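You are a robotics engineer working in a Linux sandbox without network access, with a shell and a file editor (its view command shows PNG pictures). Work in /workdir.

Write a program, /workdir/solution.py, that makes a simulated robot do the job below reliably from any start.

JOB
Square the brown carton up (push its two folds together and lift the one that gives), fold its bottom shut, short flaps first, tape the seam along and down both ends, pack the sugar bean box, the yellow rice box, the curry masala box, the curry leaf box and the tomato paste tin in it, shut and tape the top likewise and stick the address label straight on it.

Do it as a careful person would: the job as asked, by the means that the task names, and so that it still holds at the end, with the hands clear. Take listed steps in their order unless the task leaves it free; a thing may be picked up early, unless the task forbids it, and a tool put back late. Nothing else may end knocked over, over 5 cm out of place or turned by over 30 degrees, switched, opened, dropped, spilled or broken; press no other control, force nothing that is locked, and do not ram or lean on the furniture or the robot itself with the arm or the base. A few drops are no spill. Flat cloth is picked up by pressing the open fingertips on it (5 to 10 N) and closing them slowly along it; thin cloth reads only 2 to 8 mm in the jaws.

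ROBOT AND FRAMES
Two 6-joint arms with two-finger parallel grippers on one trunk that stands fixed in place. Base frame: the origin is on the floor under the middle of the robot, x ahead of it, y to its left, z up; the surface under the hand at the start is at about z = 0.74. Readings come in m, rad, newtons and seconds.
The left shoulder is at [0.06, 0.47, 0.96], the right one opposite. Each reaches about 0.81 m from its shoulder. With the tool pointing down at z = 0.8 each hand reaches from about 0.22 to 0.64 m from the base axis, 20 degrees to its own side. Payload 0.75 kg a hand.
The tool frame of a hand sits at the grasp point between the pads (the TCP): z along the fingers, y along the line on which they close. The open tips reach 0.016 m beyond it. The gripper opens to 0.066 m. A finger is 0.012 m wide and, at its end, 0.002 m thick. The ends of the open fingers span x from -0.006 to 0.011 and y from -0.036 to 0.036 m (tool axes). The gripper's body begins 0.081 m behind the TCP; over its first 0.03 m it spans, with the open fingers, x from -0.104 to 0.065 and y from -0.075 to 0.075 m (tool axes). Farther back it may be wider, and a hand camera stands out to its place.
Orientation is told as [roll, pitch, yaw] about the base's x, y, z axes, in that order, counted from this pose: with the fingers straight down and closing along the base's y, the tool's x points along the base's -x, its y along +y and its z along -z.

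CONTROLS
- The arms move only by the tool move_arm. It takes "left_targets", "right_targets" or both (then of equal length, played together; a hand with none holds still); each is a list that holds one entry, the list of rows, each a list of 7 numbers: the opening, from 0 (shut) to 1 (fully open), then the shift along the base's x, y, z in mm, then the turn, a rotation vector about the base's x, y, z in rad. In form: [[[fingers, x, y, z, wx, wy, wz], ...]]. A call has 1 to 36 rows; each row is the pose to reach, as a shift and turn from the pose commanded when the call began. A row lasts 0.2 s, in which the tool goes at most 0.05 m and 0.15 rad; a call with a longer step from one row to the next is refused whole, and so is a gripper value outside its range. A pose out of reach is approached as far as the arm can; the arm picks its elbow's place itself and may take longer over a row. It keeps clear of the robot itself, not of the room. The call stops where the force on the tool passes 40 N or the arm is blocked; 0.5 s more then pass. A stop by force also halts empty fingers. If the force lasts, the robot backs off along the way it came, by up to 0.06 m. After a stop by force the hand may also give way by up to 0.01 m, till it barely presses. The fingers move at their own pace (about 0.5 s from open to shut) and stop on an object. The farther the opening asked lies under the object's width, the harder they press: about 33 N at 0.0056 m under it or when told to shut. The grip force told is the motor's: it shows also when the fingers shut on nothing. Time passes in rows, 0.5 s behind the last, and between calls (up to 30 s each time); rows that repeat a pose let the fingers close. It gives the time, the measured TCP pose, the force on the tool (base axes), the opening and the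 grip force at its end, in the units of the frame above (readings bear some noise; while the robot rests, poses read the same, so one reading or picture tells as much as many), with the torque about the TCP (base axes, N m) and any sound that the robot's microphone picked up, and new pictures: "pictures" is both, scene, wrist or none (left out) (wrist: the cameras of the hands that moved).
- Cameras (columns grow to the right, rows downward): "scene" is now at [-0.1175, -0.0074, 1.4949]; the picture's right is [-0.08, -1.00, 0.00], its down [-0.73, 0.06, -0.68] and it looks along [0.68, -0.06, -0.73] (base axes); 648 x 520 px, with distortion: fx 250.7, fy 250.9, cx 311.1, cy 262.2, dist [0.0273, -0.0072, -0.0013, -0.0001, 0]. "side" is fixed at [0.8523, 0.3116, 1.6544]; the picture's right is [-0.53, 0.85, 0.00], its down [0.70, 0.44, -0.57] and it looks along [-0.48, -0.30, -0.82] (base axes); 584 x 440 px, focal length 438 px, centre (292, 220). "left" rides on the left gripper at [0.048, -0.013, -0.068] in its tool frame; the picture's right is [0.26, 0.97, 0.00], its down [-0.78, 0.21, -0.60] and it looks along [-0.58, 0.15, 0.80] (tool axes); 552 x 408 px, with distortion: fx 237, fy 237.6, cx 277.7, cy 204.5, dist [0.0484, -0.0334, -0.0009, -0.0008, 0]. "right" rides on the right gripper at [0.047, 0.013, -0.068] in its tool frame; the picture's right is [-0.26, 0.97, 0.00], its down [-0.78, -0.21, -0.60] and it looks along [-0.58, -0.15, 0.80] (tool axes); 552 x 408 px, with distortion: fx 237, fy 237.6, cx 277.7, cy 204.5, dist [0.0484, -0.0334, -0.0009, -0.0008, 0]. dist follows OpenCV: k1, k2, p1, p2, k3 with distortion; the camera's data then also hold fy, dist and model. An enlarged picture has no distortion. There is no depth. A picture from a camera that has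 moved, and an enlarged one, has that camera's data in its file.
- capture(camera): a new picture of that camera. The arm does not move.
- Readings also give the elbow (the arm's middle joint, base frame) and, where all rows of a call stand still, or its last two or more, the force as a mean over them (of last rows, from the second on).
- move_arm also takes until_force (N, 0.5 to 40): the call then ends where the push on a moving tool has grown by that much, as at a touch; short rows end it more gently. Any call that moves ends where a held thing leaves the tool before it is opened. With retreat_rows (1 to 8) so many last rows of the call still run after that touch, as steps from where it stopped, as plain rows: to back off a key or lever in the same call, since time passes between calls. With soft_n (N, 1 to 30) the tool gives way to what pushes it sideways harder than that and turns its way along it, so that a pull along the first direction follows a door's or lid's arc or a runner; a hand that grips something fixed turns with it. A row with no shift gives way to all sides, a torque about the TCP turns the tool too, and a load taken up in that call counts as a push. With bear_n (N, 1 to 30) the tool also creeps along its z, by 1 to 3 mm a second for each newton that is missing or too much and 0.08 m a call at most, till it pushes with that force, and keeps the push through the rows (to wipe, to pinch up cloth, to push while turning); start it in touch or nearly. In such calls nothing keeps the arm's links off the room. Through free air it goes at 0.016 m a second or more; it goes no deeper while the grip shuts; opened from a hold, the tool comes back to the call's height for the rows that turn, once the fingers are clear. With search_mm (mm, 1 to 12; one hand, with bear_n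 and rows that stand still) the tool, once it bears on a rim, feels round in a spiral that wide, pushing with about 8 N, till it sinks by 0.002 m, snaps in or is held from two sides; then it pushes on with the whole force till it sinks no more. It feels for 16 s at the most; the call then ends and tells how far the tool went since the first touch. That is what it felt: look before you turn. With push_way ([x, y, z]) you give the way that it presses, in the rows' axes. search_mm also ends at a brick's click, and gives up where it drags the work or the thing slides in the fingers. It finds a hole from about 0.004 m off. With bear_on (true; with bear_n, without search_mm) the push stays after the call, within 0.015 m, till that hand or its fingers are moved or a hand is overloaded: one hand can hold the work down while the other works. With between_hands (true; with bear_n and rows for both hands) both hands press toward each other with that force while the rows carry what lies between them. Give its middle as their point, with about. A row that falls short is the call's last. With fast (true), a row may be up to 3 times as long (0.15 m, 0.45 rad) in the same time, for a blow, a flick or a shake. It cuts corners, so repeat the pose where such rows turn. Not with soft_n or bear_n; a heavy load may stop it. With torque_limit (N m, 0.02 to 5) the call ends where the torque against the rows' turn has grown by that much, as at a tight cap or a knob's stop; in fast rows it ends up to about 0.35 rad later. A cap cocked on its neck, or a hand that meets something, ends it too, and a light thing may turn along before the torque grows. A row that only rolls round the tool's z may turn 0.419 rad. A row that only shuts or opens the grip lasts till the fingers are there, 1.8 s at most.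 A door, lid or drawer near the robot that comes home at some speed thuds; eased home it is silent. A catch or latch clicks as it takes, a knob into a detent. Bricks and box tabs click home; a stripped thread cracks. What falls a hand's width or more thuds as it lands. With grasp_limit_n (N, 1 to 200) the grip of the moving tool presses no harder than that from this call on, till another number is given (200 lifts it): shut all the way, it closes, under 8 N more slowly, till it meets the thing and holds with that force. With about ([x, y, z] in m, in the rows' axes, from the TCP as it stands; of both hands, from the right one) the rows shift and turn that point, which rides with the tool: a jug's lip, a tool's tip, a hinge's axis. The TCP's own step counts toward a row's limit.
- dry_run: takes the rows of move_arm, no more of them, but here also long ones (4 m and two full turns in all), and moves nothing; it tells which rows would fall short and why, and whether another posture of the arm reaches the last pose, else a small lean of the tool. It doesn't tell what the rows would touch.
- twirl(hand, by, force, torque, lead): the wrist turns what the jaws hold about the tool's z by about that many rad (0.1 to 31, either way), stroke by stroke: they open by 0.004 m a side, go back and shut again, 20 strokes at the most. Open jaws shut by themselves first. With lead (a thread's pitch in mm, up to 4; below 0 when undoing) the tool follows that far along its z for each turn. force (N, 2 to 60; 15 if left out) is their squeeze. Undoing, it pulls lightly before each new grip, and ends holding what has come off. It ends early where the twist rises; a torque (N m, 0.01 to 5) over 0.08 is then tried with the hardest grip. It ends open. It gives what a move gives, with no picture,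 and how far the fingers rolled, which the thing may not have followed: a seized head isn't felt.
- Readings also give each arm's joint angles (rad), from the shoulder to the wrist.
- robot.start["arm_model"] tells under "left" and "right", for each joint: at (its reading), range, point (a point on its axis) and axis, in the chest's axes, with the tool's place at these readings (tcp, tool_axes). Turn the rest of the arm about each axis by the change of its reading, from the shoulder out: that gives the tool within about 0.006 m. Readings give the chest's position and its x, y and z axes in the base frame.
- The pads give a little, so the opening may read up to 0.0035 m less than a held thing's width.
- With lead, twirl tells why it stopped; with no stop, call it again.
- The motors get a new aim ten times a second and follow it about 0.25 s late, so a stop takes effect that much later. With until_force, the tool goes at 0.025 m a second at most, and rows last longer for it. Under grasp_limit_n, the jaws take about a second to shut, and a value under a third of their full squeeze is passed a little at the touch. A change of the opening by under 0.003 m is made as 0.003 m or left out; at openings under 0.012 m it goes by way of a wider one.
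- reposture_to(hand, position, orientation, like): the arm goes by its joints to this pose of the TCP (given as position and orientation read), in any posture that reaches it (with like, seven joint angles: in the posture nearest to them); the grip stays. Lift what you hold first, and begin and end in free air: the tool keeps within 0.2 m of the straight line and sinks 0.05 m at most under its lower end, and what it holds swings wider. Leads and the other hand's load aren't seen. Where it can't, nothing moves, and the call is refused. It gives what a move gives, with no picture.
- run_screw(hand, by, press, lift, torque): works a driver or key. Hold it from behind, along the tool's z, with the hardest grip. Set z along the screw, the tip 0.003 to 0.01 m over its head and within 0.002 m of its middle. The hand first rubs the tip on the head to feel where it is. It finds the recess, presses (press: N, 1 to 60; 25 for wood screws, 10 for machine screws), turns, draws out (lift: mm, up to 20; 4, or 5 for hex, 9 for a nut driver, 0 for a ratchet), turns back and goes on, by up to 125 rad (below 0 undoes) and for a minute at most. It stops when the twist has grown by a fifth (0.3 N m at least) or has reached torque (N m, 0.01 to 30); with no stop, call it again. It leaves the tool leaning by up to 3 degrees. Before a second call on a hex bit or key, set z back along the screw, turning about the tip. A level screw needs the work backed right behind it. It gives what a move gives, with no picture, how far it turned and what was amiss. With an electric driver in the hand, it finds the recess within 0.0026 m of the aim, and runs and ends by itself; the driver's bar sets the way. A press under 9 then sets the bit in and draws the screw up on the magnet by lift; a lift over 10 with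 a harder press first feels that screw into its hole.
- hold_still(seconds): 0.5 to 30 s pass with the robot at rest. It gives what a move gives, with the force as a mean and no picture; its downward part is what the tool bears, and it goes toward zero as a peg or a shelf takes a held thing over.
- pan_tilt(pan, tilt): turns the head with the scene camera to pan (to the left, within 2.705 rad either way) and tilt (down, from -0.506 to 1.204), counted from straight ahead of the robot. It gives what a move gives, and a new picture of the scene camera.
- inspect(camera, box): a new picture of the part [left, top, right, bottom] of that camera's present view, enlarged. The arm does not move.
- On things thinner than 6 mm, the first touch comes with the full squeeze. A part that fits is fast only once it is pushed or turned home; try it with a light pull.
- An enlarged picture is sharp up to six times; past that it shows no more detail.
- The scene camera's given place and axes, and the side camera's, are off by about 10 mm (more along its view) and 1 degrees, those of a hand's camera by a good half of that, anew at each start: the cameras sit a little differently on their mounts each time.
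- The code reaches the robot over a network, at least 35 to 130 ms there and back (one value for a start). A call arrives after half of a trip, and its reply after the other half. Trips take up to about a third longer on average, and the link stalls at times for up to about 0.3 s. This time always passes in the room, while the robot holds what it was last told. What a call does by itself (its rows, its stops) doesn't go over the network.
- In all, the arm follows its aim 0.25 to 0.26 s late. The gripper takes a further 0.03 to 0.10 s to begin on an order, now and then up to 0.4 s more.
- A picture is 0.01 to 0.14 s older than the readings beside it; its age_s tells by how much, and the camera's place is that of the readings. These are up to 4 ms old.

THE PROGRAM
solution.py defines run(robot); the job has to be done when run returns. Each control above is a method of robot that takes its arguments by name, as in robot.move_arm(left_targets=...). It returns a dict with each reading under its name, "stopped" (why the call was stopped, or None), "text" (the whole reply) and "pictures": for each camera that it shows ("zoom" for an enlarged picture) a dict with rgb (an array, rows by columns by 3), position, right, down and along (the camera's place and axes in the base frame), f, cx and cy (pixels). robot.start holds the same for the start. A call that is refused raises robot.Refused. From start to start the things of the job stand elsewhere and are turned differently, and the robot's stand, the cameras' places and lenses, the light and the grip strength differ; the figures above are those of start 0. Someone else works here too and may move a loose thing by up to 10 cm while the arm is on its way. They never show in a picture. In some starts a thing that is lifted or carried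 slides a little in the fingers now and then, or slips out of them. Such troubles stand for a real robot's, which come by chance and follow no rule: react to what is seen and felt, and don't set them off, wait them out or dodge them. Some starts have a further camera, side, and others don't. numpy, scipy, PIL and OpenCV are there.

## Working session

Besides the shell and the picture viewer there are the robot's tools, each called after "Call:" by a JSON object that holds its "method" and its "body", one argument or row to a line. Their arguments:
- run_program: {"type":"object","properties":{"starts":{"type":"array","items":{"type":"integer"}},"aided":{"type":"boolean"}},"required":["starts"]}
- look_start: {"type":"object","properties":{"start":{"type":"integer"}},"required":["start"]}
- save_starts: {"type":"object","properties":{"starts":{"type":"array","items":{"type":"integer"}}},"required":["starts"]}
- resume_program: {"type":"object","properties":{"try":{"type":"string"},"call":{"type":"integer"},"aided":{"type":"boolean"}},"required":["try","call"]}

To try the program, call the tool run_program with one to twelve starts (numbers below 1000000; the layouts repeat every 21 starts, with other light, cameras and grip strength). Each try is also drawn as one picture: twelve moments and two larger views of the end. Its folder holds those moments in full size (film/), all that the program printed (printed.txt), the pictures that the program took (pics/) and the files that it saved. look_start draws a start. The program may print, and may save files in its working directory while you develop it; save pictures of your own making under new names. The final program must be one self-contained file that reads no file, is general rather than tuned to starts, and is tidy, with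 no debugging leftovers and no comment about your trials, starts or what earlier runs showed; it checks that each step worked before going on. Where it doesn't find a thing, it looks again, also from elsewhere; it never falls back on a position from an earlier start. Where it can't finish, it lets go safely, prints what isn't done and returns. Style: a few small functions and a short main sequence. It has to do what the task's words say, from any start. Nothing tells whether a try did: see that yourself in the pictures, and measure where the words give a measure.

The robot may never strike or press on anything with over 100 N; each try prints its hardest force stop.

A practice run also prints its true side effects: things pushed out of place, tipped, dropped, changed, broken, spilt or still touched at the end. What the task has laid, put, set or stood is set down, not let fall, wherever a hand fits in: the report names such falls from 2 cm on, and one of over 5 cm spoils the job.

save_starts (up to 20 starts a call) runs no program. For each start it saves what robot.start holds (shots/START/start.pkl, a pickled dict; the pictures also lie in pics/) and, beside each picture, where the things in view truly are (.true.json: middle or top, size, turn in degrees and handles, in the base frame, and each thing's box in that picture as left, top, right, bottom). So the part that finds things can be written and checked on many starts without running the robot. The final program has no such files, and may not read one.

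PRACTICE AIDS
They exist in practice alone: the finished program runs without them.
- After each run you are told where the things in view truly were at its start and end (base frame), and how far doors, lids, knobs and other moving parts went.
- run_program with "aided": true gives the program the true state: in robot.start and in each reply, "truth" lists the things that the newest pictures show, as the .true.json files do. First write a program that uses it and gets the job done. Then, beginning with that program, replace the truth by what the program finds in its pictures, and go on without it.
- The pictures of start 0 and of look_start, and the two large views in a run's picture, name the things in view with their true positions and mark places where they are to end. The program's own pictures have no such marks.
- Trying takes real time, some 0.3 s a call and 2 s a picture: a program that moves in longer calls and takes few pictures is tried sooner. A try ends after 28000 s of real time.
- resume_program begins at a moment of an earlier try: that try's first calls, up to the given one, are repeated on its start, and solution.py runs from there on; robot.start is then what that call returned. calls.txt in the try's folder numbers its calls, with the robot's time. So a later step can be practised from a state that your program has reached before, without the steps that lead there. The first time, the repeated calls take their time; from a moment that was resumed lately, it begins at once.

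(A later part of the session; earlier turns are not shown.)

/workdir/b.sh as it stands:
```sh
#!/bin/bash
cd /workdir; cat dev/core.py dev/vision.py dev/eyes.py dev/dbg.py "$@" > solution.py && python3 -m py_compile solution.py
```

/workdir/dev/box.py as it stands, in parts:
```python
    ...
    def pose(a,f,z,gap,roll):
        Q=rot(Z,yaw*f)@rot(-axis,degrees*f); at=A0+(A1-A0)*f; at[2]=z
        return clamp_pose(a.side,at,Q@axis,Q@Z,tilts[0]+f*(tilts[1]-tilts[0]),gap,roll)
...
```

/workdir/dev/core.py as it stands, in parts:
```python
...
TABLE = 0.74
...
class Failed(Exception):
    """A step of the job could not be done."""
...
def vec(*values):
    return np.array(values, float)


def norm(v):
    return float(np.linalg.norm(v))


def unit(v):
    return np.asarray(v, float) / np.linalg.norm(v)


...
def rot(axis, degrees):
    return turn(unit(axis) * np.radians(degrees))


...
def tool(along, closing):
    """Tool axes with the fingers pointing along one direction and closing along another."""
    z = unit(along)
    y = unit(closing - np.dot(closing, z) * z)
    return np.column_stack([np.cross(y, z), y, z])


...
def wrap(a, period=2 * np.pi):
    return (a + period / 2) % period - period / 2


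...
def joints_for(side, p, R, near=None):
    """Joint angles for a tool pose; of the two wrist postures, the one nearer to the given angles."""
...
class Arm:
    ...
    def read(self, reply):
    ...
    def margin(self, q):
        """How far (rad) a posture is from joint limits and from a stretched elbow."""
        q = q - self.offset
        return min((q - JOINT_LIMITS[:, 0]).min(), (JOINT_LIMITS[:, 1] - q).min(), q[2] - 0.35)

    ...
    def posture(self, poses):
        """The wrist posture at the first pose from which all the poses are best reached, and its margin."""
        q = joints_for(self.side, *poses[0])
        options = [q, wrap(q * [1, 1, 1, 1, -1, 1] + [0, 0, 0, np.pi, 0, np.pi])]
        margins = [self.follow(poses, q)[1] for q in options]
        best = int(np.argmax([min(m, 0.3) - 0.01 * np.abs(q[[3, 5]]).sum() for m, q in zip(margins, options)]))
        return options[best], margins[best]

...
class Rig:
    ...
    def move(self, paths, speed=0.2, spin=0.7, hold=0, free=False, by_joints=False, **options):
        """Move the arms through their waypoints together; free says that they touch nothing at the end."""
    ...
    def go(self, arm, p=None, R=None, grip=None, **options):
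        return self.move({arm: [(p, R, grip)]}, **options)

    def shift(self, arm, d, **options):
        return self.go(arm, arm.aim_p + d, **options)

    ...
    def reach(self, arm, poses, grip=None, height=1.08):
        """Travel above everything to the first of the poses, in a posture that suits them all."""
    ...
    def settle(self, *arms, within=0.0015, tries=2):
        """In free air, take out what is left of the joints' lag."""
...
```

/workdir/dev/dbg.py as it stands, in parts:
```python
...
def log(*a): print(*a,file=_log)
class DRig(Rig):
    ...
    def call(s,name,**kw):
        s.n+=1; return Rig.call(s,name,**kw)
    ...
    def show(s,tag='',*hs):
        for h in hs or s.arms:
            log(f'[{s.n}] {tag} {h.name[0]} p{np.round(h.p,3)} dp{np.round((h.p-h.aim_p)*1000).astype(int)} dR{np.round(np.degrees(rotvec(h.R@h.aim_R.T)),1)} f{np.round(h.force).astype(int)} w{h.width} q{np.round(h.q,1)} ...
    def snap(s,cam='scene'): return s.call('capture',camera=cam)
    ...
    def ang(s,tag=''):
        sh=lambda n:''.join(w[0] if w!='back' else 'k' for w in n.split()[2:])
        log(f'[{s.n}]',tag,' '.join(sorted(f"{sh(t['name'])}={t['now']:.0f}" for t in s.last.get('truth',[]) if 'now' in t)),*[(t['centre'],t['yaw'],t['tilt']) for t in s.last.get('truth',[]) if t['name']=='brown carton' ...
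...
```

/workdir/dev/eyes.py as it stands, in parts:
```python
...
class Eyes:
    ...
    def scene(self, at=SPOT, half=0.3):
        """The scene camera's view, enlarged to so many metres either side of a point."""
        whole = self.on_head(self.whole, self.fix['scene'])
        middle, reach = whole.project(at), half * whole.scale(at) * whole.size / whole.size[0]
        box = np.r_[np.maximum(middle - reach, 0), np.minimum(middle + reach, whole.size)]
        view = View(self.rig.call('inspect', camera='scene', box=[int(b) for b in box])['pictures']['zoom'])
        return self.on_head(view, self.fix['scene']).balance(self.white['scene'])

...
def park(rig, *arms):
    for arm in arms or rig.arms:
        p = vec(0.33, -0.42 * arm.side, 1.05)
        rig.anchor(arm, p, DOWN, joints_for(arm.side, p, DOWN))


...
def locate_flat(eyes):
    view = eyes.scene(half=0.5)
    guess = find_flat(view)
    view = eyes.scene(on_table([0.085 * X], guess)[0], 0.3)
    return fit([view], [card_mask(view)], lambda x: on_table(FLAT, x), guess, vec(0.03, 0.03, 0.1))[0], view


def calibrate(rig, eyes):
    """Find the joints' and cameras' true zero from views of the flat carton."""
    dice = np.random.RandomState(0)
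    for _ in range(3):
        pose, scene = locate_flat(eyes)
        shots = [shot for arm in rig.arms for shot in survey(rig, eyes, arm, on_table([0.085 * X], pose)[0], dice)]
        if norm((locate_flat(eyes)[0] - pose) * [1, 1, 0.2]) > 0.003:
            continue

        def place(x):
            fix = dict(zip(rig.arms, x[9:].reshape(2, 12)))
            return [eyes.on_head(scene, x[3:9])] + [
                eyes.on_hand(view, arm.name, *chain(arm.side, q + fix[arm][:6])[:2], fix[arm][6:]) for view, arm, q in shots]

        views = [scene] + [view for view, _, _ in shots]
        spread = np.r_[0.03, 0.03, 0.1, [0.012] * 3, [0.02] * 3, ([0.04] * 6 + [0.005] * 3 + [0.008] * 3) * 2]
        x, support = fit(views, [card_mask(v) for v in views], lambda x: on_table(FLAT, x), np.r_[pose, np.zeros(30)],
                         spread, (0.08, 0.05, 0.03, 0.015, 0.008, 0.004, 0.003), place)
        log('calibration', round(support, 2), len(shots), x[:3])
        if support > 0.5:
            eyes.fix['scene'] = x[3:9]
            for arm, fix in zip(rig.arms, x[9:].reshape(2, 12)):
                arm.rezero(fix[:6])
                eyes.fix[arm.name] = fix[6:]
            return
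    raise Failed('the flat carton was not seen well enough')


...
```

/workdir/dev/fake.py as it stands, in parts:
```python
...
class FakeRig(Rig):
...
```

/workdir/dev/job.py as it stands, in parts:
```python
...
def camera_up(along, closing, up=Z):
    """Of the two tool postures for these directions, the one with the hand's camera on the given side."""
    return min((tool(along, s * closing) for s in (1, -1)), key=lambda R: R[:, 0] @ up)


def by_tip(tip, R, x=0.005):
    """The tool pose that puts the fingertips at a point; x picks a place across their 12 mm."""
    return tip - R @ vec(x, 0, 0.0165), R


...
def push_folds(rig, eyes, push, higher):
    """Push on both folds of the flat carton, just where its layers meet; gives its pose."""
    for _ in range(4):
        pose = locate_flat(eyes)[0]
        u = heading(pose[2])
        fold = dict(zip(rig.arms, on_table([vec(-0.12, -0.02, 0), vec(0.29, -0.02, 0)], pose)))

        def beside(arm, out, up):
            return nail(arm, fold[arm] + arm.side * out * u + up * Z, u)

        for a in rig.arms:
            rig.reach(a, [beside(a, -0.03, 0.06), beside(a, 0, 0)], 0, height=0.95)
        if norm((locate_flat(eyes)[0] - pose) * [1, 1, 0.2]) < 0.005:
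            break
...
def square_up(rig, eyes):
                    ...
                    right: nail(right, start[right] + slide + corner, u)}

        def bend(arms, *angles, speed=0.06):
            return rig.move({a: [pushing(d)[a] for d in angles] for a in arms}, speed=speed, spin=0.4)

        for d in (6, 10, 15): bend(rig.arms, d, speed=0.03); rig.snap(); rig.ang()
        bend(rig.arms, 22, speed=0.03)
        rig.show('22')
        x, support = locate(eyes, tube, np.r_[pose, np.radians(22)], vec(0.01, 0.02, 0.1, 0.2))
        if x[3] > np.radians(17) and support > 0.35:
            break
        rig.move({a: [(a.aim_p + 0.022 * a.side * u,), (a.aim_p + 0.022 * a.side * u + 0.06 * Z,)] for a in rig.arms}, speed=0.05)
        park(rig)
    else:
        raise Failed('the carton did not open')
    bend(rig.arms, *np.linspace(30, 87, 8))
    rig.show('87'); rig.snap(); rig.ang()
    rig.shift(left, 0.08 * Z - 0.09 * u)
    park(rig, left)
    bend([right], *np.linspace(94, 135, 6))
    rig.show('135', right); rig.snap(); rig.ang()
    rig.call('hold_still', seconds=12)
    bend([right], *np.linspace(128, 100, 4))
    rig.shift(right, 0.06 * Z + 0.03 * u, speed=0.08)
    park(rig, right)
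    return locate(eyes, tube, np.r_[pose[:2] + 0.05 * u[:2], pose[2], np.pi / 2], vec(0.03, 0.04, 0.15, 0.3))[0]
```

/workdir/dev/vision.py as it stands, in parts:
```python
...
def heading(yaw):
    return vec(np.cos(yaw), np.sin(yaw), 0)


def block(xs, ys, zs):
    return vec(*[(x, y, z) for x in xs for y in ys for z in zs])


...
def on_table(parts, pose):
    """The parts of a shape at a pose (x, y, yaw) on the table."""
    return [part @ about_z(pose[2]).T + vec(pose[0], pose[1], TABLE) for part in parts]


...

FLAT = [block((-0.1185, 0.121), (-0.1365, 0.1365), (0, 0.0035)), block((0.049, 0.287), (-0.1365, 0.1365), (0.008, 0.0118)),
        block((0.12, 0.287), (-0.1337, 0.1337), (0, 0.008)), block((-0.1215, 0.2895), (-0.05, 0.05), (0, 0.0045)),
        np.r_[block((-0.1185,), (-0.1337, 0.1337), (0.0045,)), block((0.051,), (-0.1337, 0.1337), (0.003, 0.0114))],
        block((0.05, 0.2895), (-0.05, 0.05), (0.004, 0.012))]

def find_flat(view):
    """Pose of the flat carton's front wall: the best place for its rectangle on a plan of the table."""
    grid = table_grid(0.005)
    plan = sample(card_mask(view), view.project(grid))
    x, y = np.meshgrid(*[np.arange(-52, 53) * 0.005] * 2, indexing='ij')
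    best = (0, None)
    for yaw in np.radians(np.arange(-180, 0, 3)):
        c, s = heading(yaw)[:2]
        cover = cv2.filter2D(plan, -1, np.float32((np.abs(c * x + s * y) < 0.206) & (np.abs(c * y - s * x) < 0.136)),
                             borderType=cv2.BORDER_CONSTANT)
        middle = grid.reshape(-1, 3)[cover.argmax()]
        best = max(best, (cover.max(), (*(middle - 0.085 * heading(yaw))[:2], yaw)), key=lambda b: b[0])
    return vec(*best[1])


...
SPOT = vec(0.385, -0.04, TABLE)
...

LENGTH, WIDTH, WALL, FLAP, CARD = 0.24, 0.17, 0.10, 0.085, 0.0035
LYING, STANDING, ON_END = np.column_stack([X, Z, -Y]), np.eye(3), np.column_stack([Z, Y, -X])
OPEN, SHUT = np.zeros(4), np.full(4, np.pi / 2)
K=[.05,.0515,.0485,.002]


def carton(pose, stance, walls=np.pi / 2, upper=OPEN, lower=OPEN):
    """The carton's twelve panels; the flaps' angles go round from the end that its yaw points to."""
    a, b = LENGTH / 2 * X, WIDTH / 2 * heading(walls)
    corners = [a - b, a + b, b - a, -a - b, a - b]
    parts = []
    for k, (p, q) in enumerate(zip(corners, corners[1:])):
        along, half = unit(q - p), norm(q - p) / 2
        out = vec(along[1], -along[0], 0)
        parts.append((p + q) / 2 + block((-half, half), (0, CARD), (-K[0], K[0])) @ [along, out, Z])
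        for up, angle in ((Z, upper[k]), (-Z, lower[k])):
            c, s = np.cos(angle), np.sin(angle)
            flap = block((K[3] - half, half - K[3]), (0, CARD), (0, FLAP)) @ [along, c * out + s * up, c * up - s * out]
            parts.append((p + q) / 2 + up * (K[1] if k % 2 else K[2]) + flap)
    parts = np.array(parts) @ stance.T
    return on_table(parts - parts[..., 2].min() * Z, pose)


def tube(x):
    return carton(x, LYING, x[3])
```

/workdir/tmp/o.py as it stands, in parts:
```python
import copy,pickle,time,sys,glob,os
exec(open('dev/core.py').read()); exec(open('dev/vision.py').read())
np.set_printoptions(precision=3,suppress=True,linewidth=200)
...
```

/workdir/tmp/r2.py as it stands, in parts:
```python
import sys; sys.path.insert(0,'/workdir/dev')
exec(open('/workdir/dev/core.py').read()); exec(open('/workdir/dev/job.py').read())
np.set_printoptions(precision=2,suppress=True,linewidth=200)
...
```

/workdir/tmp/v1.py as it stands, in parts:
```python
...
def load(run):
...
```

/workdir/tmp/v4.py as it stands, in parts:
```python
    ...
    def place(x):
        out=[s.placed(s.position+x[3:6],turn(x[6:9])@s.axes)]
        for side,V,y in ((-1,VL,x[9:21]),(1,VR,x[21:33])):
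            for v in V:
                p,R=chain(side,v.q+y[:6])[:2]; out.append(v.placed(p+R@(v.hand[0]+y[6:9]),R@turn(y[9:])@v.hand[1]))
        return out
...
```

```bash
cd /workdir && python3 - <<'EOF'
import re
s=open('dev/vision.py').read()
# drop the old FLAT, put the carton model before find_flat
a=s.index('FLAT = [block'); b=s.index('def find_flat')
c=s.index('LENGTH, WIDTH, WALL')
model='''LENGTH, WIDTH, WALL, FLAP, CARD = 0.24, 0.17, 0.10, 0.085, 0.0035
LYING, STANDING, ON_END = np.column_stack([X, Z, -Y]), np.eye(3), np.column_stack([Z, Y, -X])
OPEN, SHUT = np.zeros(4), np.full(4, np.pi / 2)


def carton(pose, stance, walls=np.pi / 2, upper=OPEN, lower=OPEN):
    """The carton's twelve panels; the flaps' angles go round from the end that its yaw points to."""
    a, b = LENGTH / 2 * X, WIDTH / 2 * heading(walls)
    corners = [a - b, a + b, b - a, -a - b, a - b]
    parts = []
    for k, (p, q) in enumerate(zip(corners, corners[1:])):
        along, half = unit(q - p), norm(q - p) / 2
        out = vec(along[1], -along[0], 0)
        parts.append((p + q) / 2 + block((-half, half), (0, CARD), (-WALL / 2, WALL / 2)) @ [along, out, Z])
        for up, angle in ((Z, upper[k]), (-Z, lower[k])):
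            c, s = np.cos(angle), np.sin(angle)
            flap = block((0.003 - half, half - 0.003), (0, CARD), (0, FLAP)) @ [along, c * out + s * up, c * up - s * out]
            parts.append((p + q) / 2 + up * (0.0512 if k % 2 else 0.048) + flap)
    parts = np.array(parts) @ stance.T
    return on_table(parts - parts[..., 2].min() * Z, pose)


def flat(pose):
    return carton(pose, LYING, np.radians(2))


def tube(pose):
    return carton(pose, LYING, pose[3])


'''
s=s[:a]+model+s[b:c].rstrip()+'\n'
s=s.replace('''Pose of the flat carton's front wall: the best place for its rectangle on a plan of the table.''','''Pose of the flat carton: the best place for its rectangle on a plan of the table.''')
s=s.replace('''        middle = grid.reshape(-1, 3)[cover.argmax()]
        best = max(best, (cover.max(), (*(middle - 0.085 * heading(yaw))[:2], yaw)), key=lambda b: b[0])
    return vec(*best[1])''','''        best = max(best, (cover.max(), *grid.reshape(-1, 3)[cover.argmax(), :2], yaw))
    return vec(*best[1:])''').replace("best = (0, None)\n","best = (0,)\n")
open('dev/vision.py','w').write(s)
s=open('dev/eyes.py').read()
s=s.replace("view = eyes.scene(on_table([0.085 * X], guess)[0], 0.3)","view = eyes.scene(vec(*guess[:2], TABLE), 0.3)")
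s=s.replace("lambda x: on_table(FLAT, x)","flat").replace("on_table([0.085 * X], pose)[0]","vec(*pose[:2], TABLE)")
open('dev/eyes.py','w').write(s)
s=open('dev/job.py').read()
s=s.replace("on_table([vec(-0.12, -0.02, 0), vec(0.29, -0.02, 0)], pose)","on_table([vec(-0.205, -0.02, 0), vec(0.205, -0.02, 0)], pose)")
s=s.replace("np.r_[pose, np.radians(22)]","np.r_[pose - np.r_[0.006 * u[:2], 0], np.radians(22)]")
s=s.replace("np.r_[pose[:2] + 0.05 * u[:2], pose[2], np.pi / 2]","np.r_[pose[:2] - 0.04 * u[:2], pose[2], np.pi / 2]")
open('dev/job.py','w').write(s)
EOF
grep -n "flat" dev/eyes.py | head -20; ls shots/0 shots/0/pics 2>/dev/null; python3 - <<'EOF'
import json,glob
f=glob.glob('/workdir/shots/0/**/*scene*.true.json',recursive=True); print(f)
t=json.load(open(f[0])); print(type(t)); 
for a in (t if isinstance(t,list) else t.get('things',t)): print({k:v for k,v in a.items() if k!='box'})
EOF
```

```text
52:    """Pictures of the flat carton from varied postures of one arm, each with its joint readings."""
78:def locate_flat(eyes):
80:    guess = find_flat(view)
82:    return fit([view], [card_mask(view)], flat, guess, vec(0.03, 0.03, 0.1))[0], view
86:    """Find the joints' and cameras' true zero from views of the flat carton."""
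89:        pose, scene = locate_flat(eyes)
91:        if norm((locate_flat(eyes)[0] - pose) * [1, 1, 0.2]) > 0.003:
101:        x, support = fit(views, [card_mask(v) for v in views], flat, np.r_[pose, np.zeros(30)],
110:    raise Failed('the flat carton was not seen well enough')
shots/0:
pics
start.pkl

shots/0/pics:
000_left.json
000_left.png
000_left.true.json
000_right.json
000_right.png
000_right.true.json
000_scene.json
000_scene.png
000_scene.true.json
000_side.json
000_side.png
000_side.true.json
['/workdir/shots/0/pics/000_scene.true.json']
<class 'dict'>
{'name': 'brown carton', 'centre': [0.35, -0.03, 0.742], 'size': [0.24, 0.101, 0.004], 'yaw': -81.0, 'tilt': 0, 'foot_top_z': [0.74, 0.743]}
{'name': 'sugar bean box', 'centre': [0.329, 0.158, 0.761], 'size': [0.11, 0.056, 0.042], 'yaw': 20.0, 'tilt': 0, 'foot_top_z': [0.74, 0.782]}
{'name': 'brown carton inside', 'top': [0.306, -0.037, 0.828], 'size': [0.228, 0.158], 'yaw': -81.0}
{'name': 'yellow rice box', 'centre': [0.282, 0.334, 0.761], 'size': [0.11, 0.056, 0.042], 'yaw': -127.0, 'tilt': 0, 'foot_top_z': [0.74, 0.782]}
{'name': 'curry masala box', 'centre': [0.521, 0.071, 0.755], 'size': [0.085, 0.05, 0.03], 'yaw': 15.0, 'tilt': 0, 'foot_top_z': [0.74, 0.77]}
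{'name': 'curry leaf box', 'centre': [0.45, 0.199, 0.754], 'size': [0.08, 0.046, 0.028], 'yaw': -3.0, 'tilt': 0, 'foot_top_z': [0.74, 0.768]}
{'name': 'tomato paste tin', 'centre': [0.252, -0.398, 0.759], 'size': [0.054, 0.054, 0.038], 'yaw': -117.0, 'tilt': 0, 'foot_top_z': [0.74, 0.778]}
{'name': 'address label', 'centre': [0.581, 0.265, 0.815], 'size': [0.076, 0.114, 0.0], 'yaw': -123.0, 'tilt': 0, 'foot_top_z': [0.814, 0.816]}
{'name': 'brown carton left wall', 'centre': [0.344, 0.005, 0.749], 'moves': 'turns', 'axis': [-0.99, -0.16, 0.0], 'pivot': [0.358, -0.079, 0.75], 'now': 2.0, 'shut_open': [90.0, 0.0]}
{'name': 'brown carton front bottom flap', 'centre': [0.257, -0.045, 0.742], 'handles': [[0.217, -0.012, 0.742]], 'moves': 'turns', 'axis': [-0.16, 0.99, 0.0], 'pivot': [0.3, -0.038, 0.742], 'now': 0.0, 'shut_open': [90.0, 0.0]}
{'name': 'brown carton left bottom flap', 'centre': [0.255, -0.01, 0.749], 'handles': [[0.225, -0.042, 0.75]], 'moves': 'turns', 'axis': [0.16, -0.99, 0.03], 'pivot': [0.298, -0.003, 0.749], 'now': 0.0, 'shut_open': [90.0, 0.0]}
{'name': 'brown carton back wall', 'centre': [0.378, -0.197, 0.752], 'moves': 'turns', 'axis': [-0.99, -0.16, 0.0], 'pivot': [0.397, -0.316, 0.75], 'now': 178.0, 'shut_open': [90.0, 0.0]}
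{'name': 'brown carton left top flap', 'centre': [0.433, 0.02, 0.749], 'handles': [[0.467, 0.025, 0.749]], 'moves': 'turns', 'axis': [-0.16, 0.99, -0.03], 'pivot': [0.39, 0.013, 0.749], 'now': 0.0, 'shut_open': [90.0, 0.0]}
{'name': 'brown carton front top flap', 'centre': [0.442, -0.014, 0.742], 'handles': [[0.477, -0.009, 0.742]], 'moves': 'turns', 'axis': [0.16, -0.99, 0.0], 'pivot': [0.4, -0.021, 0.742], 'now': 0.0, 'shut_open': [90.0, 0.0]}
{'name': 'brown carton back bottom flap', 'centre': [0.285, -0.213, 0.752], 'handles': [[0.257, -0.257, 0.752]], 'moves': 'turns', 'axis': [0.16, -0.99, 0.0], 'pivot': [0.328, -0.206, 0.752], 'now': 0.0, 'shut_open': [90.0, 0.0]}
{'name': 'brown carton back top flap', 'centre': [0.47, -0.182, 0.752], 'handles': [[0.504, -0.176, 0.752]], 'moves': 'turns', 'axis': [-0.16, 0.99, 0.0], 'pivot': [0.428, -0.189, 0.752], 'now': 0.0, 'shut_open': [90.0, 0.0]}
```

```bash
cd /workdir && cat >> dev/job.py <<'EOF'


def stand_up(rig, pose):
    """Pinch the short bottom flaps of the lying carton, stand it on its top flaps and turn it to the working place."""
    left, right = rig.arms
    centre, u = vec(*pose[:2], TABLE + 0.0885), heading(pose[2])
    n = np.cross(Z, u)

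    def carried(arm, share, clear, twist=0):
        Q = rot(Z, (-90 - np.degrees(pose[2])) * share + twist) @ rot(u, -90 * share)
        middle = centre + (SPOT - 0.05 * X * (1 - twist / TWIST) - centre) * share
        middle[2] = TABLE + clear + 0.136 * np.sin(share * np.pi / 2) + 0.0885 * np.cos(share * np.pi / 2)
        return middle + Q @ (arm.side * u * (LENGTH + CARD) / 2 - 0.114 * n + height * Z), Q @ R

    def ways():
        steps = [(0, 0)] + [(s, 0.055 - 0.04 * s) for s in np.linspace(0, 1, 7)] + [(1, 0)]
        lift = {a: [(carried(a, 0, 0)[0] - 0.06 * R[:, 2], R)] + [carried(a, *s) for s in steps] for a in rig.arms}
        return lift, [carried(left, 1, 0, t) for t in np.linspace(0, TWIST, 10)]

    for pitch, height in ((33, 0.035), (26, 0.035), (20, 0.03), (14, 0.025), (8, 0.02)):
        R = camera_up(rot(u, -pitch) @ n, u)
        lift, twist = ways()
        if min(left.posture(lift[left] + twist)[1], right.posture(lift[right])[1]) > 0.1:
            break
    log('pitch', pitch, left.posture(lift[left] + twist)[1], right.posture(lift[right])[1])
    rig.reach(left, lift[left] + twist, 0.6)
    rig.reach(right, lift[right], 0.6)
    rig.move({a: lift[a][1:2] for a in rig.arms}, speed=0.06, free=True)
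    rig.settle(*rig.arms)
    rig.move({a: [(None, None, 0)] for a in rig.arms}, hold=4)
    rig.show('pinch')
    rig.move({a: lift[a][2:] for a in rig.arms}, speed=0.1, spin=0.5)
    rig.show('stood')
    let_go(rig, right, 0.5)
    rig.shift(right, vec(-0.05, -0.15, 0.05))
    rig.move({left: twist}, speed=0.1, spin=0.5)
    let_go(rig, left, 0.5)
    park(rig)


def let_go(rig, arm, grip=1.0, back=0.06):
    rig.go(arm, grip=grip, hold=2)
    rig.shift(arm, -back * arm.aim_R[:, 2], speed=0.08)


TWIST = 68
EOF
cat > tmp/r1.py <<'EOF'
import json,sys
for f in ('core','vision','eyes','fake','job'): exec(open(f'dev/{f}.py').read())
np.set_printoptions(precision=3,suppress=True,linewidth=200)
def truth(n): return {t['name']:t for t in json.load(open(f'shots/{n}/pics/000_scene.true.json'))['things']}
if __name__=='__main__':
  for n in range(20):
    T=truth(n); c=T['brown carton']; yaw=np.radians(c['yaw']); u=heading(yaw); pose=np.r_[vec(*c['centre'][:2])+.045*u[:2],yaw]
    g=FakeRig(); print(n,pose,end=' ')
    try: stand_up(g,pose)
    except Failed as e: print('FAIL',e)
    print('    ',round(g.worst,2),g.where, [(k.split()[1],round(norm(vec(*t['centre'][:2])-SPOT[:2]+[.025,0]),2)) for k,t in T.items() if 'carton' not in k and 'centre' in t and norm(vec(*t['centre'][:2])-SPOT[:2]+[.025,0])<.22])
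EOF
python3 tmp/r1.py
```

```text
0 [ 0.357 -0.074 -1.414] pitch 20 0.23137550821645725 0.14445658312779042
     0.14 ('right', array([ 0.263, -0.213,  0.858]), array([ 1.49,  0.36,  2.55, -1.72,  1.18,  2.91])) [('bean', 0.2), ('masala', 0.2)]
1 [ 0.426  0.08  -1.571] pitch 20 0.2313755082164577 0.3889629976725626
     0.2 ('right', array([ 0.386, -0.162,  1.046]), array([0.66, 0.53, 0.88, 0.23, 1.99, 0.73])) [('paste', 0.2)]
2 [ 0.368 -0.055 -1.414] pitch 20 0.23137550821645658 0.19563767720081238
     0.2 ('right', array([ 0.274, -0.194,  0.858]), array([ 1.45,  0.38,  2.48, -1.74,  1.16,  2.85])) []
3 [ 0.313  0.015 -1.484] pitch 20 0.2313755082164568 0.3889629976725619
     0.2 ('right', array([ 0.386, -0.162,  1.046]), array([0.66, 0.53, 0.88, 0.23, 1.99, 0.73])) []Traceback (most recent call last):
  File "/workdir/tmp/r1.py", line 7, in <module>
    T=truth(n); c=T['brown carton']; yaw=np.radians(c['yaw']); u=heading(yaw); pose=np.r_[vec(*c['centre'][:2])+.045*u[:2],yaw]
                  ~^^^^^^^^^^^^^^^^
KeyError: 'brown carton'
```

```bash
cd /workdir && cat > tmp/r1.py <<'EOF'
import json,sys,glob
for f in ('core','vision','eyes','fake','job'): exec(open(f'dev/{f}.py').read())
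np.set_printoptions(precision=3,suppress=True,linewidth=200)
def truth(n):
    T={t['name']:t for f in glob.glob(f'shots/{n}/pics/*.true.json') for t in json.load(open(f))['things']}
    t=T['brown carton back wall']; a=unit(t['axis']); yaw=np.arctan2(a[0],-a[1]); yaw=wrap(yaw+np.pi/2,np.pi)-np.pi/2; u=heading(yaw)
    T['flat']=np.r_[vec(*t['centre'][:2])-.085*u[:2],yaw]
    return T
if __name__=='__main__':
  for n in range(20):
    T=truth(n); pose=T.pop('flat'); u=heading(pose[2]); pose[:2]-=.04*u[:2]
    g=FakeRig(); print(n,pose,end=' ')
    try: stand_up(g,pose)
    except Failed as e: print('FAIL',e)
    print('    ',round(g.worst,2),g.where[:2], [(k.split()[1],round(norm(vec(*t['centre'][:2])-SPOT[:2]+[.025,0]),2)) for k,t in T.items() if 'carton' not in k and 'centre' in t and norm(vec(*t['centre'][:2])-SPOT[:2]+[.025,0])<.22])
EOF
sed -i "s/log('pitch', pitch, left.posture(lift\[left\] + twist)\[1\], right.posture(lift\[right\])\[1\])/log('pitch', pitch, round(left.posture(lift[left] + twist)[1],2), round(right.posture(lift[right])[1],2))/" dev/job.py
python3 tmp/r1.py | paste - -
```

```text
0 [ 0.358 -0.074 -1.411] pitch 20 0.23 0.14	     0.14 ('right', array([ 0.265, -0.212,  0.858])) [('bean', 0.2), ('masala', 0.2)]
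1 [ 0.426  0.08  -1.571] pitch 20 0.23 0.39	     0.2 ('right', array([ 0.386, -0.162,  1.046])) [('paste', 0.2)]
2 [ 0.369 -0.056 -1.411] pitch 20 0.23 0.19	     0.19 ('right', array([ 0.276, -0.194,  0.858])) []
3 [ 0.313  0.014 -1.481] pitch 20 0.23 0.39	     0.2 ('right', array([ 0.386, -0.162,  1.046])) []
4 [ 0.354 -0.067 -1.224] pitch 8 0.09 -0.19	FAIL the right hand cannot reach [ 0.23 -0.24  0.86]
     0.09 ('left', array([ 0.15 , -0.012,  0.857])) []	5 [ 0.458  0.041 -1.42 ] pitch 20 0.23 0.39
     0.2 ('right', array([ 0.386, -0.162,  1.046])) []	6 [ 0.374 -0.099 -1.471] pitch 20 0.23 0.13
     0.13 ('right', array([ 0.272, -0.231,  0.858])) []	7 [ 0.354 -0.019 -1.752] pitch 20 0.23 0.39
     0.2 ('right', array([ 0.386, -0.162,  1.046])) []	8 [ 0.396  0.026 -1.389] pitch 20 0.23 0.39
     0.2 ('right', array([ 0.386, -0.162,  1.046])) []	9 [ 0.495 -0.027 -1.681] pitch 20 0.23 0.39
     0.2 ('right', array([ 0.386, -0.162,  1.046])) []	10 [ 0.329 -0.01  -1.731] pitch 20 0.23 0.39
     0.2 ('right', array([ 0.386, -0.162,  1.046])) []	11 [ 0.376  0.03  -1.571] pitch 20 0.23 0.39
     0.2 ('right', array([ 0.386, -0.162,  1.046])) []	12 [ 0.396 -0.018 -1.309] pitch 20 0.23 0.22
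     0.2 ('right', array([ 0.386, -0.162,  1.046])) []	13 [ 0.379 -0.089 -1.591] pitch 20 0.23 0.24
     0.2 ('right', array([ 0.386, -0.162,  1.046])) []	14 [ 0.425  0.063 -1.601] pitch 20 0.23 0.39
     0.2 ('right', array([ 0.386, -0.162,  1.046])) []	15 [ 0.505 -0.084 -1.45 ] pitch 20 0.23 0.21
     0.2 ('right', array([ 0.386, -0.162,  1.046])) [('bean', 0.21)]	16 [ 0.425  0.027 -1.581] pitch 20 0.23 0.39
     0.2 ('right', array([ 0.386, -0.162,  1.046])) [('paste', 0.16)]	17 [ 0.342  0.029 -1.591] pitch 20 0.23 0.39
     0.2 ('right', array([ 0.386, -0.162,  1.046])) []	18 [ 0.448  0.023 -1.369] pitch 20 0.23 0.38
     0.2 ('right', array([ 0.386, -0.162,  1.046])) []	19 [ 0.429  0.048 -1.641] pitch 20 0.23 0.39
     0.2 ('right', array([ 0.386, -0.162,  1.046])) []	
```

```bash
cd /workdir && cat > tmp/r2.py <<'EOF'
exec(open('tmp/r1.py').read().split("if __name__")[0])
g=FakeRig(); R_=g.right
for n in (4,0,6):
  pose=truth(n)['flat']; u=heading(pose[2]); pose[:2]-=.04*u[:2]; nn=np.cross(Z,u); c=vec(*pose[:2],TABLE+.0885)
  for pitch in (20,26,33,40):
    R=camera_up(rot(u,-pitch)@nn,u); p=c+u*.122-.114*nn+.035*Z
    for back in (.06,.035,0):
        q=joints_for(1,p-back*R[:,2],R); print(n,pitch,back,q,round(R_.margin(q),2))
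EOF
python3 tmp/r2.py
```

```text
4 20 0.06 [ 1.576  0.162  2.782 -1.838  1.162  2.938] 0.11
4 20 0.035 [ 1.449  0.223  2.748 -1.977  1.149  2.975] 0.08
4 20 0 [ 1.296  0.305  2.684 -2.14   1.136  3.005] 0.05
4 26 0.06 [ 1.517  0.021  2.766 -1.781  1.009  2.754] 0.3
4 26 0.035 [ 1.401  0.101  2.735 -1.927  0.986  2.822] 0.23
4 26 0 [ 1.262  0.209  2.674 -2.101  0.972  2.893] 0.16
4 33 0.06 [ 1.435 -0.109  2.727 -1.657  0.841  2.505] 0.37
4 33 0.035 [ 1.336 -0.014  2.7   -1.815  0.807  2.608] 0.4
4 33 0 [ 1.216  0.116  2.647 -2.011  0.787  2.731] 0.32
4 40 0.06 [ 1.345 -0.196  2.668 -1.458  0.705  2.207] 0.43
4 40 0.035 [ 1.263 -0.094  2.649 -1.624  0.654  2.335] 0.45
4 40 0 [ 1.164  0.048  2.606 -1.852  0.62   2.512] 0.49
0 20 0.06 [ 1.734  0.238  2.588 -1.455  1.241  2.807] 0.24
0 20 0.035 [ 1.628  0.279  2.582 -1.568  1.208  2.842] 0.21
0 20 0 [ 1.485  0.34   2.557 -1.723  1.173  2.885] 0.17
0 26 0.06 [ 1.686  0.127  2.585 -1.41   1.143  2.666] 0.38
0 26 0.035 [ 1.586  0.179  2.579 -1.522  1.098  2.713] 0.34
0 26 0 [ 1.45   0.257  2.555 -1.679  1.053  2.776] 0.27
0 33 0.06 [ 1.616  0.014  2.567 -1.326  1.033  2.479] 0.53
0 33 0.035 [ 1.524  0.077  2.563 -1.437  0.976  2.538] 0.51
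0 33 0 [ 1.401  0.172  2.542 -1.598  0.917  2.625] 0.43
0 40 0.06 [ 1.533 -0.074  2.534 -1.205  0.935  2.267] 0.57
0 40 0.035 [ 1.452 -0.003  2.534 -1.311  0.866  2.333] 0.57
0 40 0 [ 1.344  0.104  2.517 -1.474  0.793  2.439] 0.58
6 20 0.06 [ 1.713  0.23   2.606 -1.422  1.251  2.82 ] 0.23
6 20 0.035 [ 1.604  0.271  2.604 -1.538  1.217  2.857] 0.19
6 20 0 [ 1.456  0.332  2.583 -1.699  1.183  2.902] 0.15
6 26 0.06 [ 1.664  0.115  2.605 -1.38   1.157  2.678] 0.37
6 26 0.035 [ 1.56   0.167  2.602 -1.496  1.11   2.727] 0.32
6 26 0 [ 1.42   0.246  2.582 -1.659  1.064  2.793] 0.26
6 33 0.06 [ 1.592 -0.001  2.589 -1.302  1.05   2.492] 0.51
6 33 0.035 [ 1.496  0.062  2.588 -1.415  0.99   2.551] 0.5
6 33 0 [ 1.368  0.158  2.57  -1.582  0.929  2.641] 0.41
6 40 0.06 [ 1.506 -0.093  2.558 -1.187  0.953  2.28 ] 0.54
6 40 0.035 [ 1.421 -0.022  2.56  -1.295  0.881  2.346] 0.54
6 40 0 [ 1.309  0.086  2.546 -1.464  0.805  2.456] 0.55
```

```bash
cd /workdir && python3 - <<'EOF'
s=open('dev/job.py').read()
s=s.replace("middle = centre + (SPOT - 0.05 * X * (1 - twist / TWIST) - centre) * share","middle = centre + (stand - centre) * share + (SPOT - stand) * twist / TWIST")
s=s.replace("""    n = np.cross(Z, u)

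    def carried""","""    n = np.cross(Z, u)
    stand = vec(np.clip(centre[0] - 0.07, 0.285, 0.345), SPOT[1] + 0.02, TABLE)

    def carried""")
open('dev/job.py','w').write(s)
EOF
python3 tmp/r1.py | paste - - | cut -c1-120
```

```text
0 [ 0.358 -0.074 -1.411] pitch 33 0.21 0.26	     0.06 ('right', array([ 0.356, -0.142,  1.04 ])) [('bean', 0.2), ('masal
1 [ 0.426  0.08  -1.571] pitch 26 0.11 0.22	     -0.1 ('right', array([ 0.406, -0.142,  1.044])) [('paste', 0.2)]
2 [ 0.369 -0.056 -1.411] pitch 33 0.18 0.24	     0.02 ('right', array([ 0.367, -0.142,  1.04 ])) []
3 [ 0.313  0.014 -1.481] pitch 33 0.22 0.27	     0.07 ('right', array([ 0.353, -0.142,  1.04 ])) []
4 [ 0.354 -0.067 -1.224] pitch 33 0.22 0.27	     0.07 ('right', array([ 0.353, -0.142,  1.04 ])) []
5 [ 0.458  0.041 -1.42 ] pitch 26 0.11 0.22	     -0.1 ('right', array([ 0.406, -0.142,  1.044])) []
6 [ 0.374 -0.099 -1.471] pitch 33 0.16 0.23	     0.0 ('right', array([ 0.371, -0.142,  1.04 ])) []
7 [ 0.354 -0.019 -1.752] pitch 33 0.22 0.27	     0.07 ('right', array([ 0.353, -0.142,  1.04 ])) []
8 [ 0.396  0.026 -1.389] pitch 26 0.2 0.27	     0.04 ('right', array([ 0.388, -0.142,  1.044])) []
9 [ 0.495 -0.027 -1.681] pitch 26 0.11 0.22	     -0.1 ('right', array([ 0.406, -0.142,  1.044])) []
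10 [ 0.329 -0.01  -1.731] pitch 33 0.22 0.27	     0.07 ('right', array([ 0.353, -0.142,  1.04 ])) []
11 [ 0.376  0.03  -1.571] pitch 33 0.15 0.22	     -0.01 ('right', array([ 0.374, -0.142,  1.04 ])) []
12 [ 0.396 -0.018 -1.309] pitch 26 0.2 0.28	     0.04 ('right', array([ 0.387, -0.142,  1.044])) []
13 [ 0.379 -0.089 -1.591] pitch 33 0.14 0.21	     -0.03 ('right', array([ 0.377, -0.142,  1.04 ])) []
14 [ 0.425  0.063 -1.601] pitch 26 0.11 0.22	     -0.1 ('right', array([ 0.406, -0.142,  1.044])) []
15 [ 0.505 -0.084 -1.45 ] pitch 26 0.11 0.22	     -0.1 ('right', array([ 0.406, -0.142,  1.044])) [('bean', 0.21)]
16 [ 0.425  0.027 -1.581] pitch 26 0.11 0.22	     -0.1 ('right', array([ 0.406, -0.142,  1.044])) [('paste', 0.16)]
17 [ 0.342  0.029 -1.591] pitch 33 0.22 0.27	     0.07 ('right', array([ 0.353, -0.142,  1.04 ])) []
18 [ 0.448  0.023 -1.369] pitch 26 0.11 0.22	     -0.1 ('right', array([ 0.406, -0.142,  1.044])) []
19 [ 0.429  0.048 -1.641] pitch 26 0.11 0.22	     -0.1 ('right', array([ 0.406, -0.142,  1.044])) []
```

```bash
cd /workdir && python3 - <<'EOF'
s=open('dev/job.py').read()
s=s.replace("""    let_go(rig, right, 0.5)
    rig.shift(right, vec(-0.05, -0.15, 0.05))
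""","""    let_go(rig, right)
    park(rig, right)
""").replace("let_go(rig, left, 0.5)\n    park(rig)","let_go(rig, left)\n    park(rig, left)")
s=s.replace('''def let_go(rig, arm, grip=1.0, back=0.06):
    rig.go(arm, grip=grip, hold=2)
    rig.shift(arm, -back * arm.aim_R[:, 2], speed=0.08)
''','''def let_go(rig, arm):
    """Open the fingers and draw them up off a flap."""
    rig.go(arm, grip=0.5, hold=2)
    rig.go(arm, arm.aim_p + 0.06 * Z, tool(-Z, arm.aim_R[:, 1]), speed=0.08)
''')
s+='''

class Box:
    """Where the standing carton is: the middle of its rim, and its axes towards the near end and the left side."""

    def __init__(self, pose, height):
        self.pose, self.top = pose, vec(*pose[:2], TABLE + height)
        self.m = heading(pose[2])
        self.w = np.cross(self.m, Z)

    def at(self, along, across=0.0, up=0.0):
        return self.top + along * self.m + across * self.w + up * Z


def fold_pair(rig, hinges, angle, seconds):
    """Fold two facing flaps in at once and hold them.

    hinges gives each arm a point of its hinge, the outward way, and the tool axes for an angle of the flap."""
    def pose(arm, degrees, off=0.005):
        point, out, axes = hinges[arm]
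        t, R = np.radians(degrees), axes(degrees)
        r = np.interp(degrees, (55, 100), (0.07, 0.045))
        return by_tip(point + r * (Z * np.cos(t) - out * np.sin(t)) + off * (out * np.cos(t) + Z * np.sin(t)), R, 0)

    angles = np.linspace(0, angle, 12)
    for arm in hinges:
        rig.reach(arm, [pose(arm, 0, 0.03)] + [pose(arm, a) for a in angles], 0, height=pose(arm, 0)[0][2] + 0.045)
    if not rig.move({arm: [pose(arm, a) for a in angles] for arm in hinges}, speed=0.08):
        raise Failed('a hand was stopped while folding')
    rig.snap('scene'); rig.ang('held'); rig.show()
    rig.call('hold_still', seconds=seconds)
    rig.move({arm: [pose(arm, a) for a in np.linspace(angle, 30, 6)] + [(pose(arm, 0)[0] + 0.04 * Z,)]
              for arm in hinges}, speed=0.1)


def fold_short(rig, box):
    m, w = box.m, box.w

    def near(angle):
        return camera_up(-Z - np.interp(angle, (60, 130), (0.5, 0.1)) * m, w, m)

    def far(angle):
        lean = np.interp(angle, (0, 45, 90), (0.2, 0.33, 0.25)) * m - np.interp(angle, (0, 15, 45), (0.35, 0.3, 0)) * w
        return camera_up(-Z - lean, w, -m)

    fold_pair(rig, {rig.left: (box.at(LENGTH / 2, 0, -0.004), m, near), rig.right: (box.at(-LENGTH / 2, 0, -0.004), -m, far)}, 162, 8)


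def fold_long(rig, box):
    fold_pair(rig, {a: (box.at(0, -a.side * WIDTH / 2), -a.side * box.w,
                        lambda _, a=a: camera_up(-Z + 0.8 * a.side * box.w, box.m, -a.side * box.w)) for a in rig.arms}, 93, 8)
'''
open('dev/job.py','w').write(s)
EOF
cat >> tmp/r1.py <<'EOF'
  for dx,dy,da in ((0,0,0),(.015,.015,4),(.015,-.015,-4),(-.015,.015,-4),(-.015,-.015,4)):
    b=Box(vec(SPOT[0]+dx,SPOT[1]+dy,np.radians(90+TWIST+da)),.186)
    for f in (fold_short,fold_long):
      g=FakeRig()
      try: f(g,b)
      except Failed as e: print('FAIL',e)
      print(f.__name__,round(g.worst,2),g.where)
EOF
python3 tmp/r1.py | tail -16 | cut -c1-150
```

```text
17 [ 0.342  0.029 -1.591] pitch 33 0.22 0.27
     0.22 ('left', array([0.32 , 0.102, 1.005])) []
18 [ 0.448  0.023 -1.369] pitch 26 0.11 0.22
     0.11 ('left', array([0.38 , 0.102, 1.005])) []
19 [ 0.429  0.048 -1.641] pitch 26 0.11 0.22
     0.11 ('left', array([0.38 , 0.102, 1.005])) []
fold_short 0.18 ('right', array([ 0.496, -0.091,  1.047]), array([ 0.78,  0.73,  0.53, -0.2 ,  1.64,  1.11]))
fold_long 0.55 ('right', array([ 0.347, -0.133,  1.049]), array([ 0.74, -0.09,  1.86,  0.39,  0.79,  2.5 ]))
fold_short -0.15 ('right', array([ 0.5  , -0.066,  1.03 ]), array([ 0.8 ,  0.93,  0.2 , -0.19,  1.76,  1.04]))
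fold_long 0.57 ('left', array([0.379, 0.272, 1.052]), array([0.39, 0.1 , 1.51, 0.31, 1.62, 0.95]))
fold_short 0.26 ('right', array([ 0.507, -0.113,  1.047]), array([ 0.74,  0.68,  0.61, -0.2 ,  1.61,  1.14]))
fold_long 0.19 ('left', array([0.444, 0.035, 1.049]), array([0.63, 0.78, 0.54, 0.66, 1.66, 1.87]))
fold_short 0.26 ('right', array([ 0.477, -0.083,  1.047]), array([ 0.82,  0.68,  0.61, -0.22,  1.63,  1.22]))
fold_long 0.3 ('right', array([ 0.326, -0.115,  1.049]), array([ 0.85, -0.1 ,  1.88,  0.25,  0.73,  2.75]))
fold_short 0.39 ('right', array([ 0.484, -0.098,  1.047]), array([ 0.78,  0.61,  0.74, -0.18,  1.53,  1.06]))
fold_long 0.59 ('left', array([0.359, 0.291, 1.051]), array([0.4 , 0.01, 1.61, 0.25, 1.6 , 0.84]))
```

```bash
cd /workdir && ls runs/041*/pics | tail -12; cat runs/041*/log.txt | cut -c1-200; python3 mont.py 041 '*zoom,*right' 2 700
```

```text
162_scene.json
162_scene.png
164_scene.json
164_scene.png
166_scene.json
166_scene.png
170_scene.json
170_scene.png
171_zoom.json
171_zoom.png
172_right.json
172_right.png
box [ 0.344 -0.01   0.876] [-0.917  0.4   -0.   ]
tilt 0 (array([ 0.4654,  0.1843,  2.6651, -2.7078,  0.4938, -0.1752]), np.float64(0.27746233057833214))
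[128] shut r p[ 0.377 -0.356  0.762] dp[ 2  0 -1] dR[ 0.  -0.4  0.1] f[-2 -1  3] w0.0217 q[ 0.5  0.4  2.6 -2.8  0.7 -0. ]
pivot [-0.76   -0.0004 -0.0007 -0.0001] 0.0002
[131] lift r p[ 0.375 -0.356  0.811] dp[ 0  0 -2] dR[-0.1  0.   0.4] f[  3   3 -12] w0.0217 q[ 0.5  0.2  2.7 -2.7  0.5 -0.2]
[132] up r p[ 0.359 -0.364  1.012] dp[-1 -4 -8] dR[-1.4  1.9 -0.7] f[ 2  0 -8] w0.0217 q[ 0.5 -0.5  2.4 -0.4  0.6 -2.6]
pivot [-4.0194 -0.0014 -0.0019  0.0001] 0.0007
[134] upright r p[ 0.47  -0.249  1.111] dp[ 4  0 -3] dR[-0.1  0.4  0.3] f[ 6  1 -2] w0.0217 q[ 0.3  0.   1.5  0.6  1.1 -1. ]
pivot [-5.0867 -0.0036  0.0044  0.0017] 0.0007
pivot [-4.8248 -0.0032  0.0038  0.0015] 0.0007
checkpoint 139
/workdir/runs/041_start11 2
```

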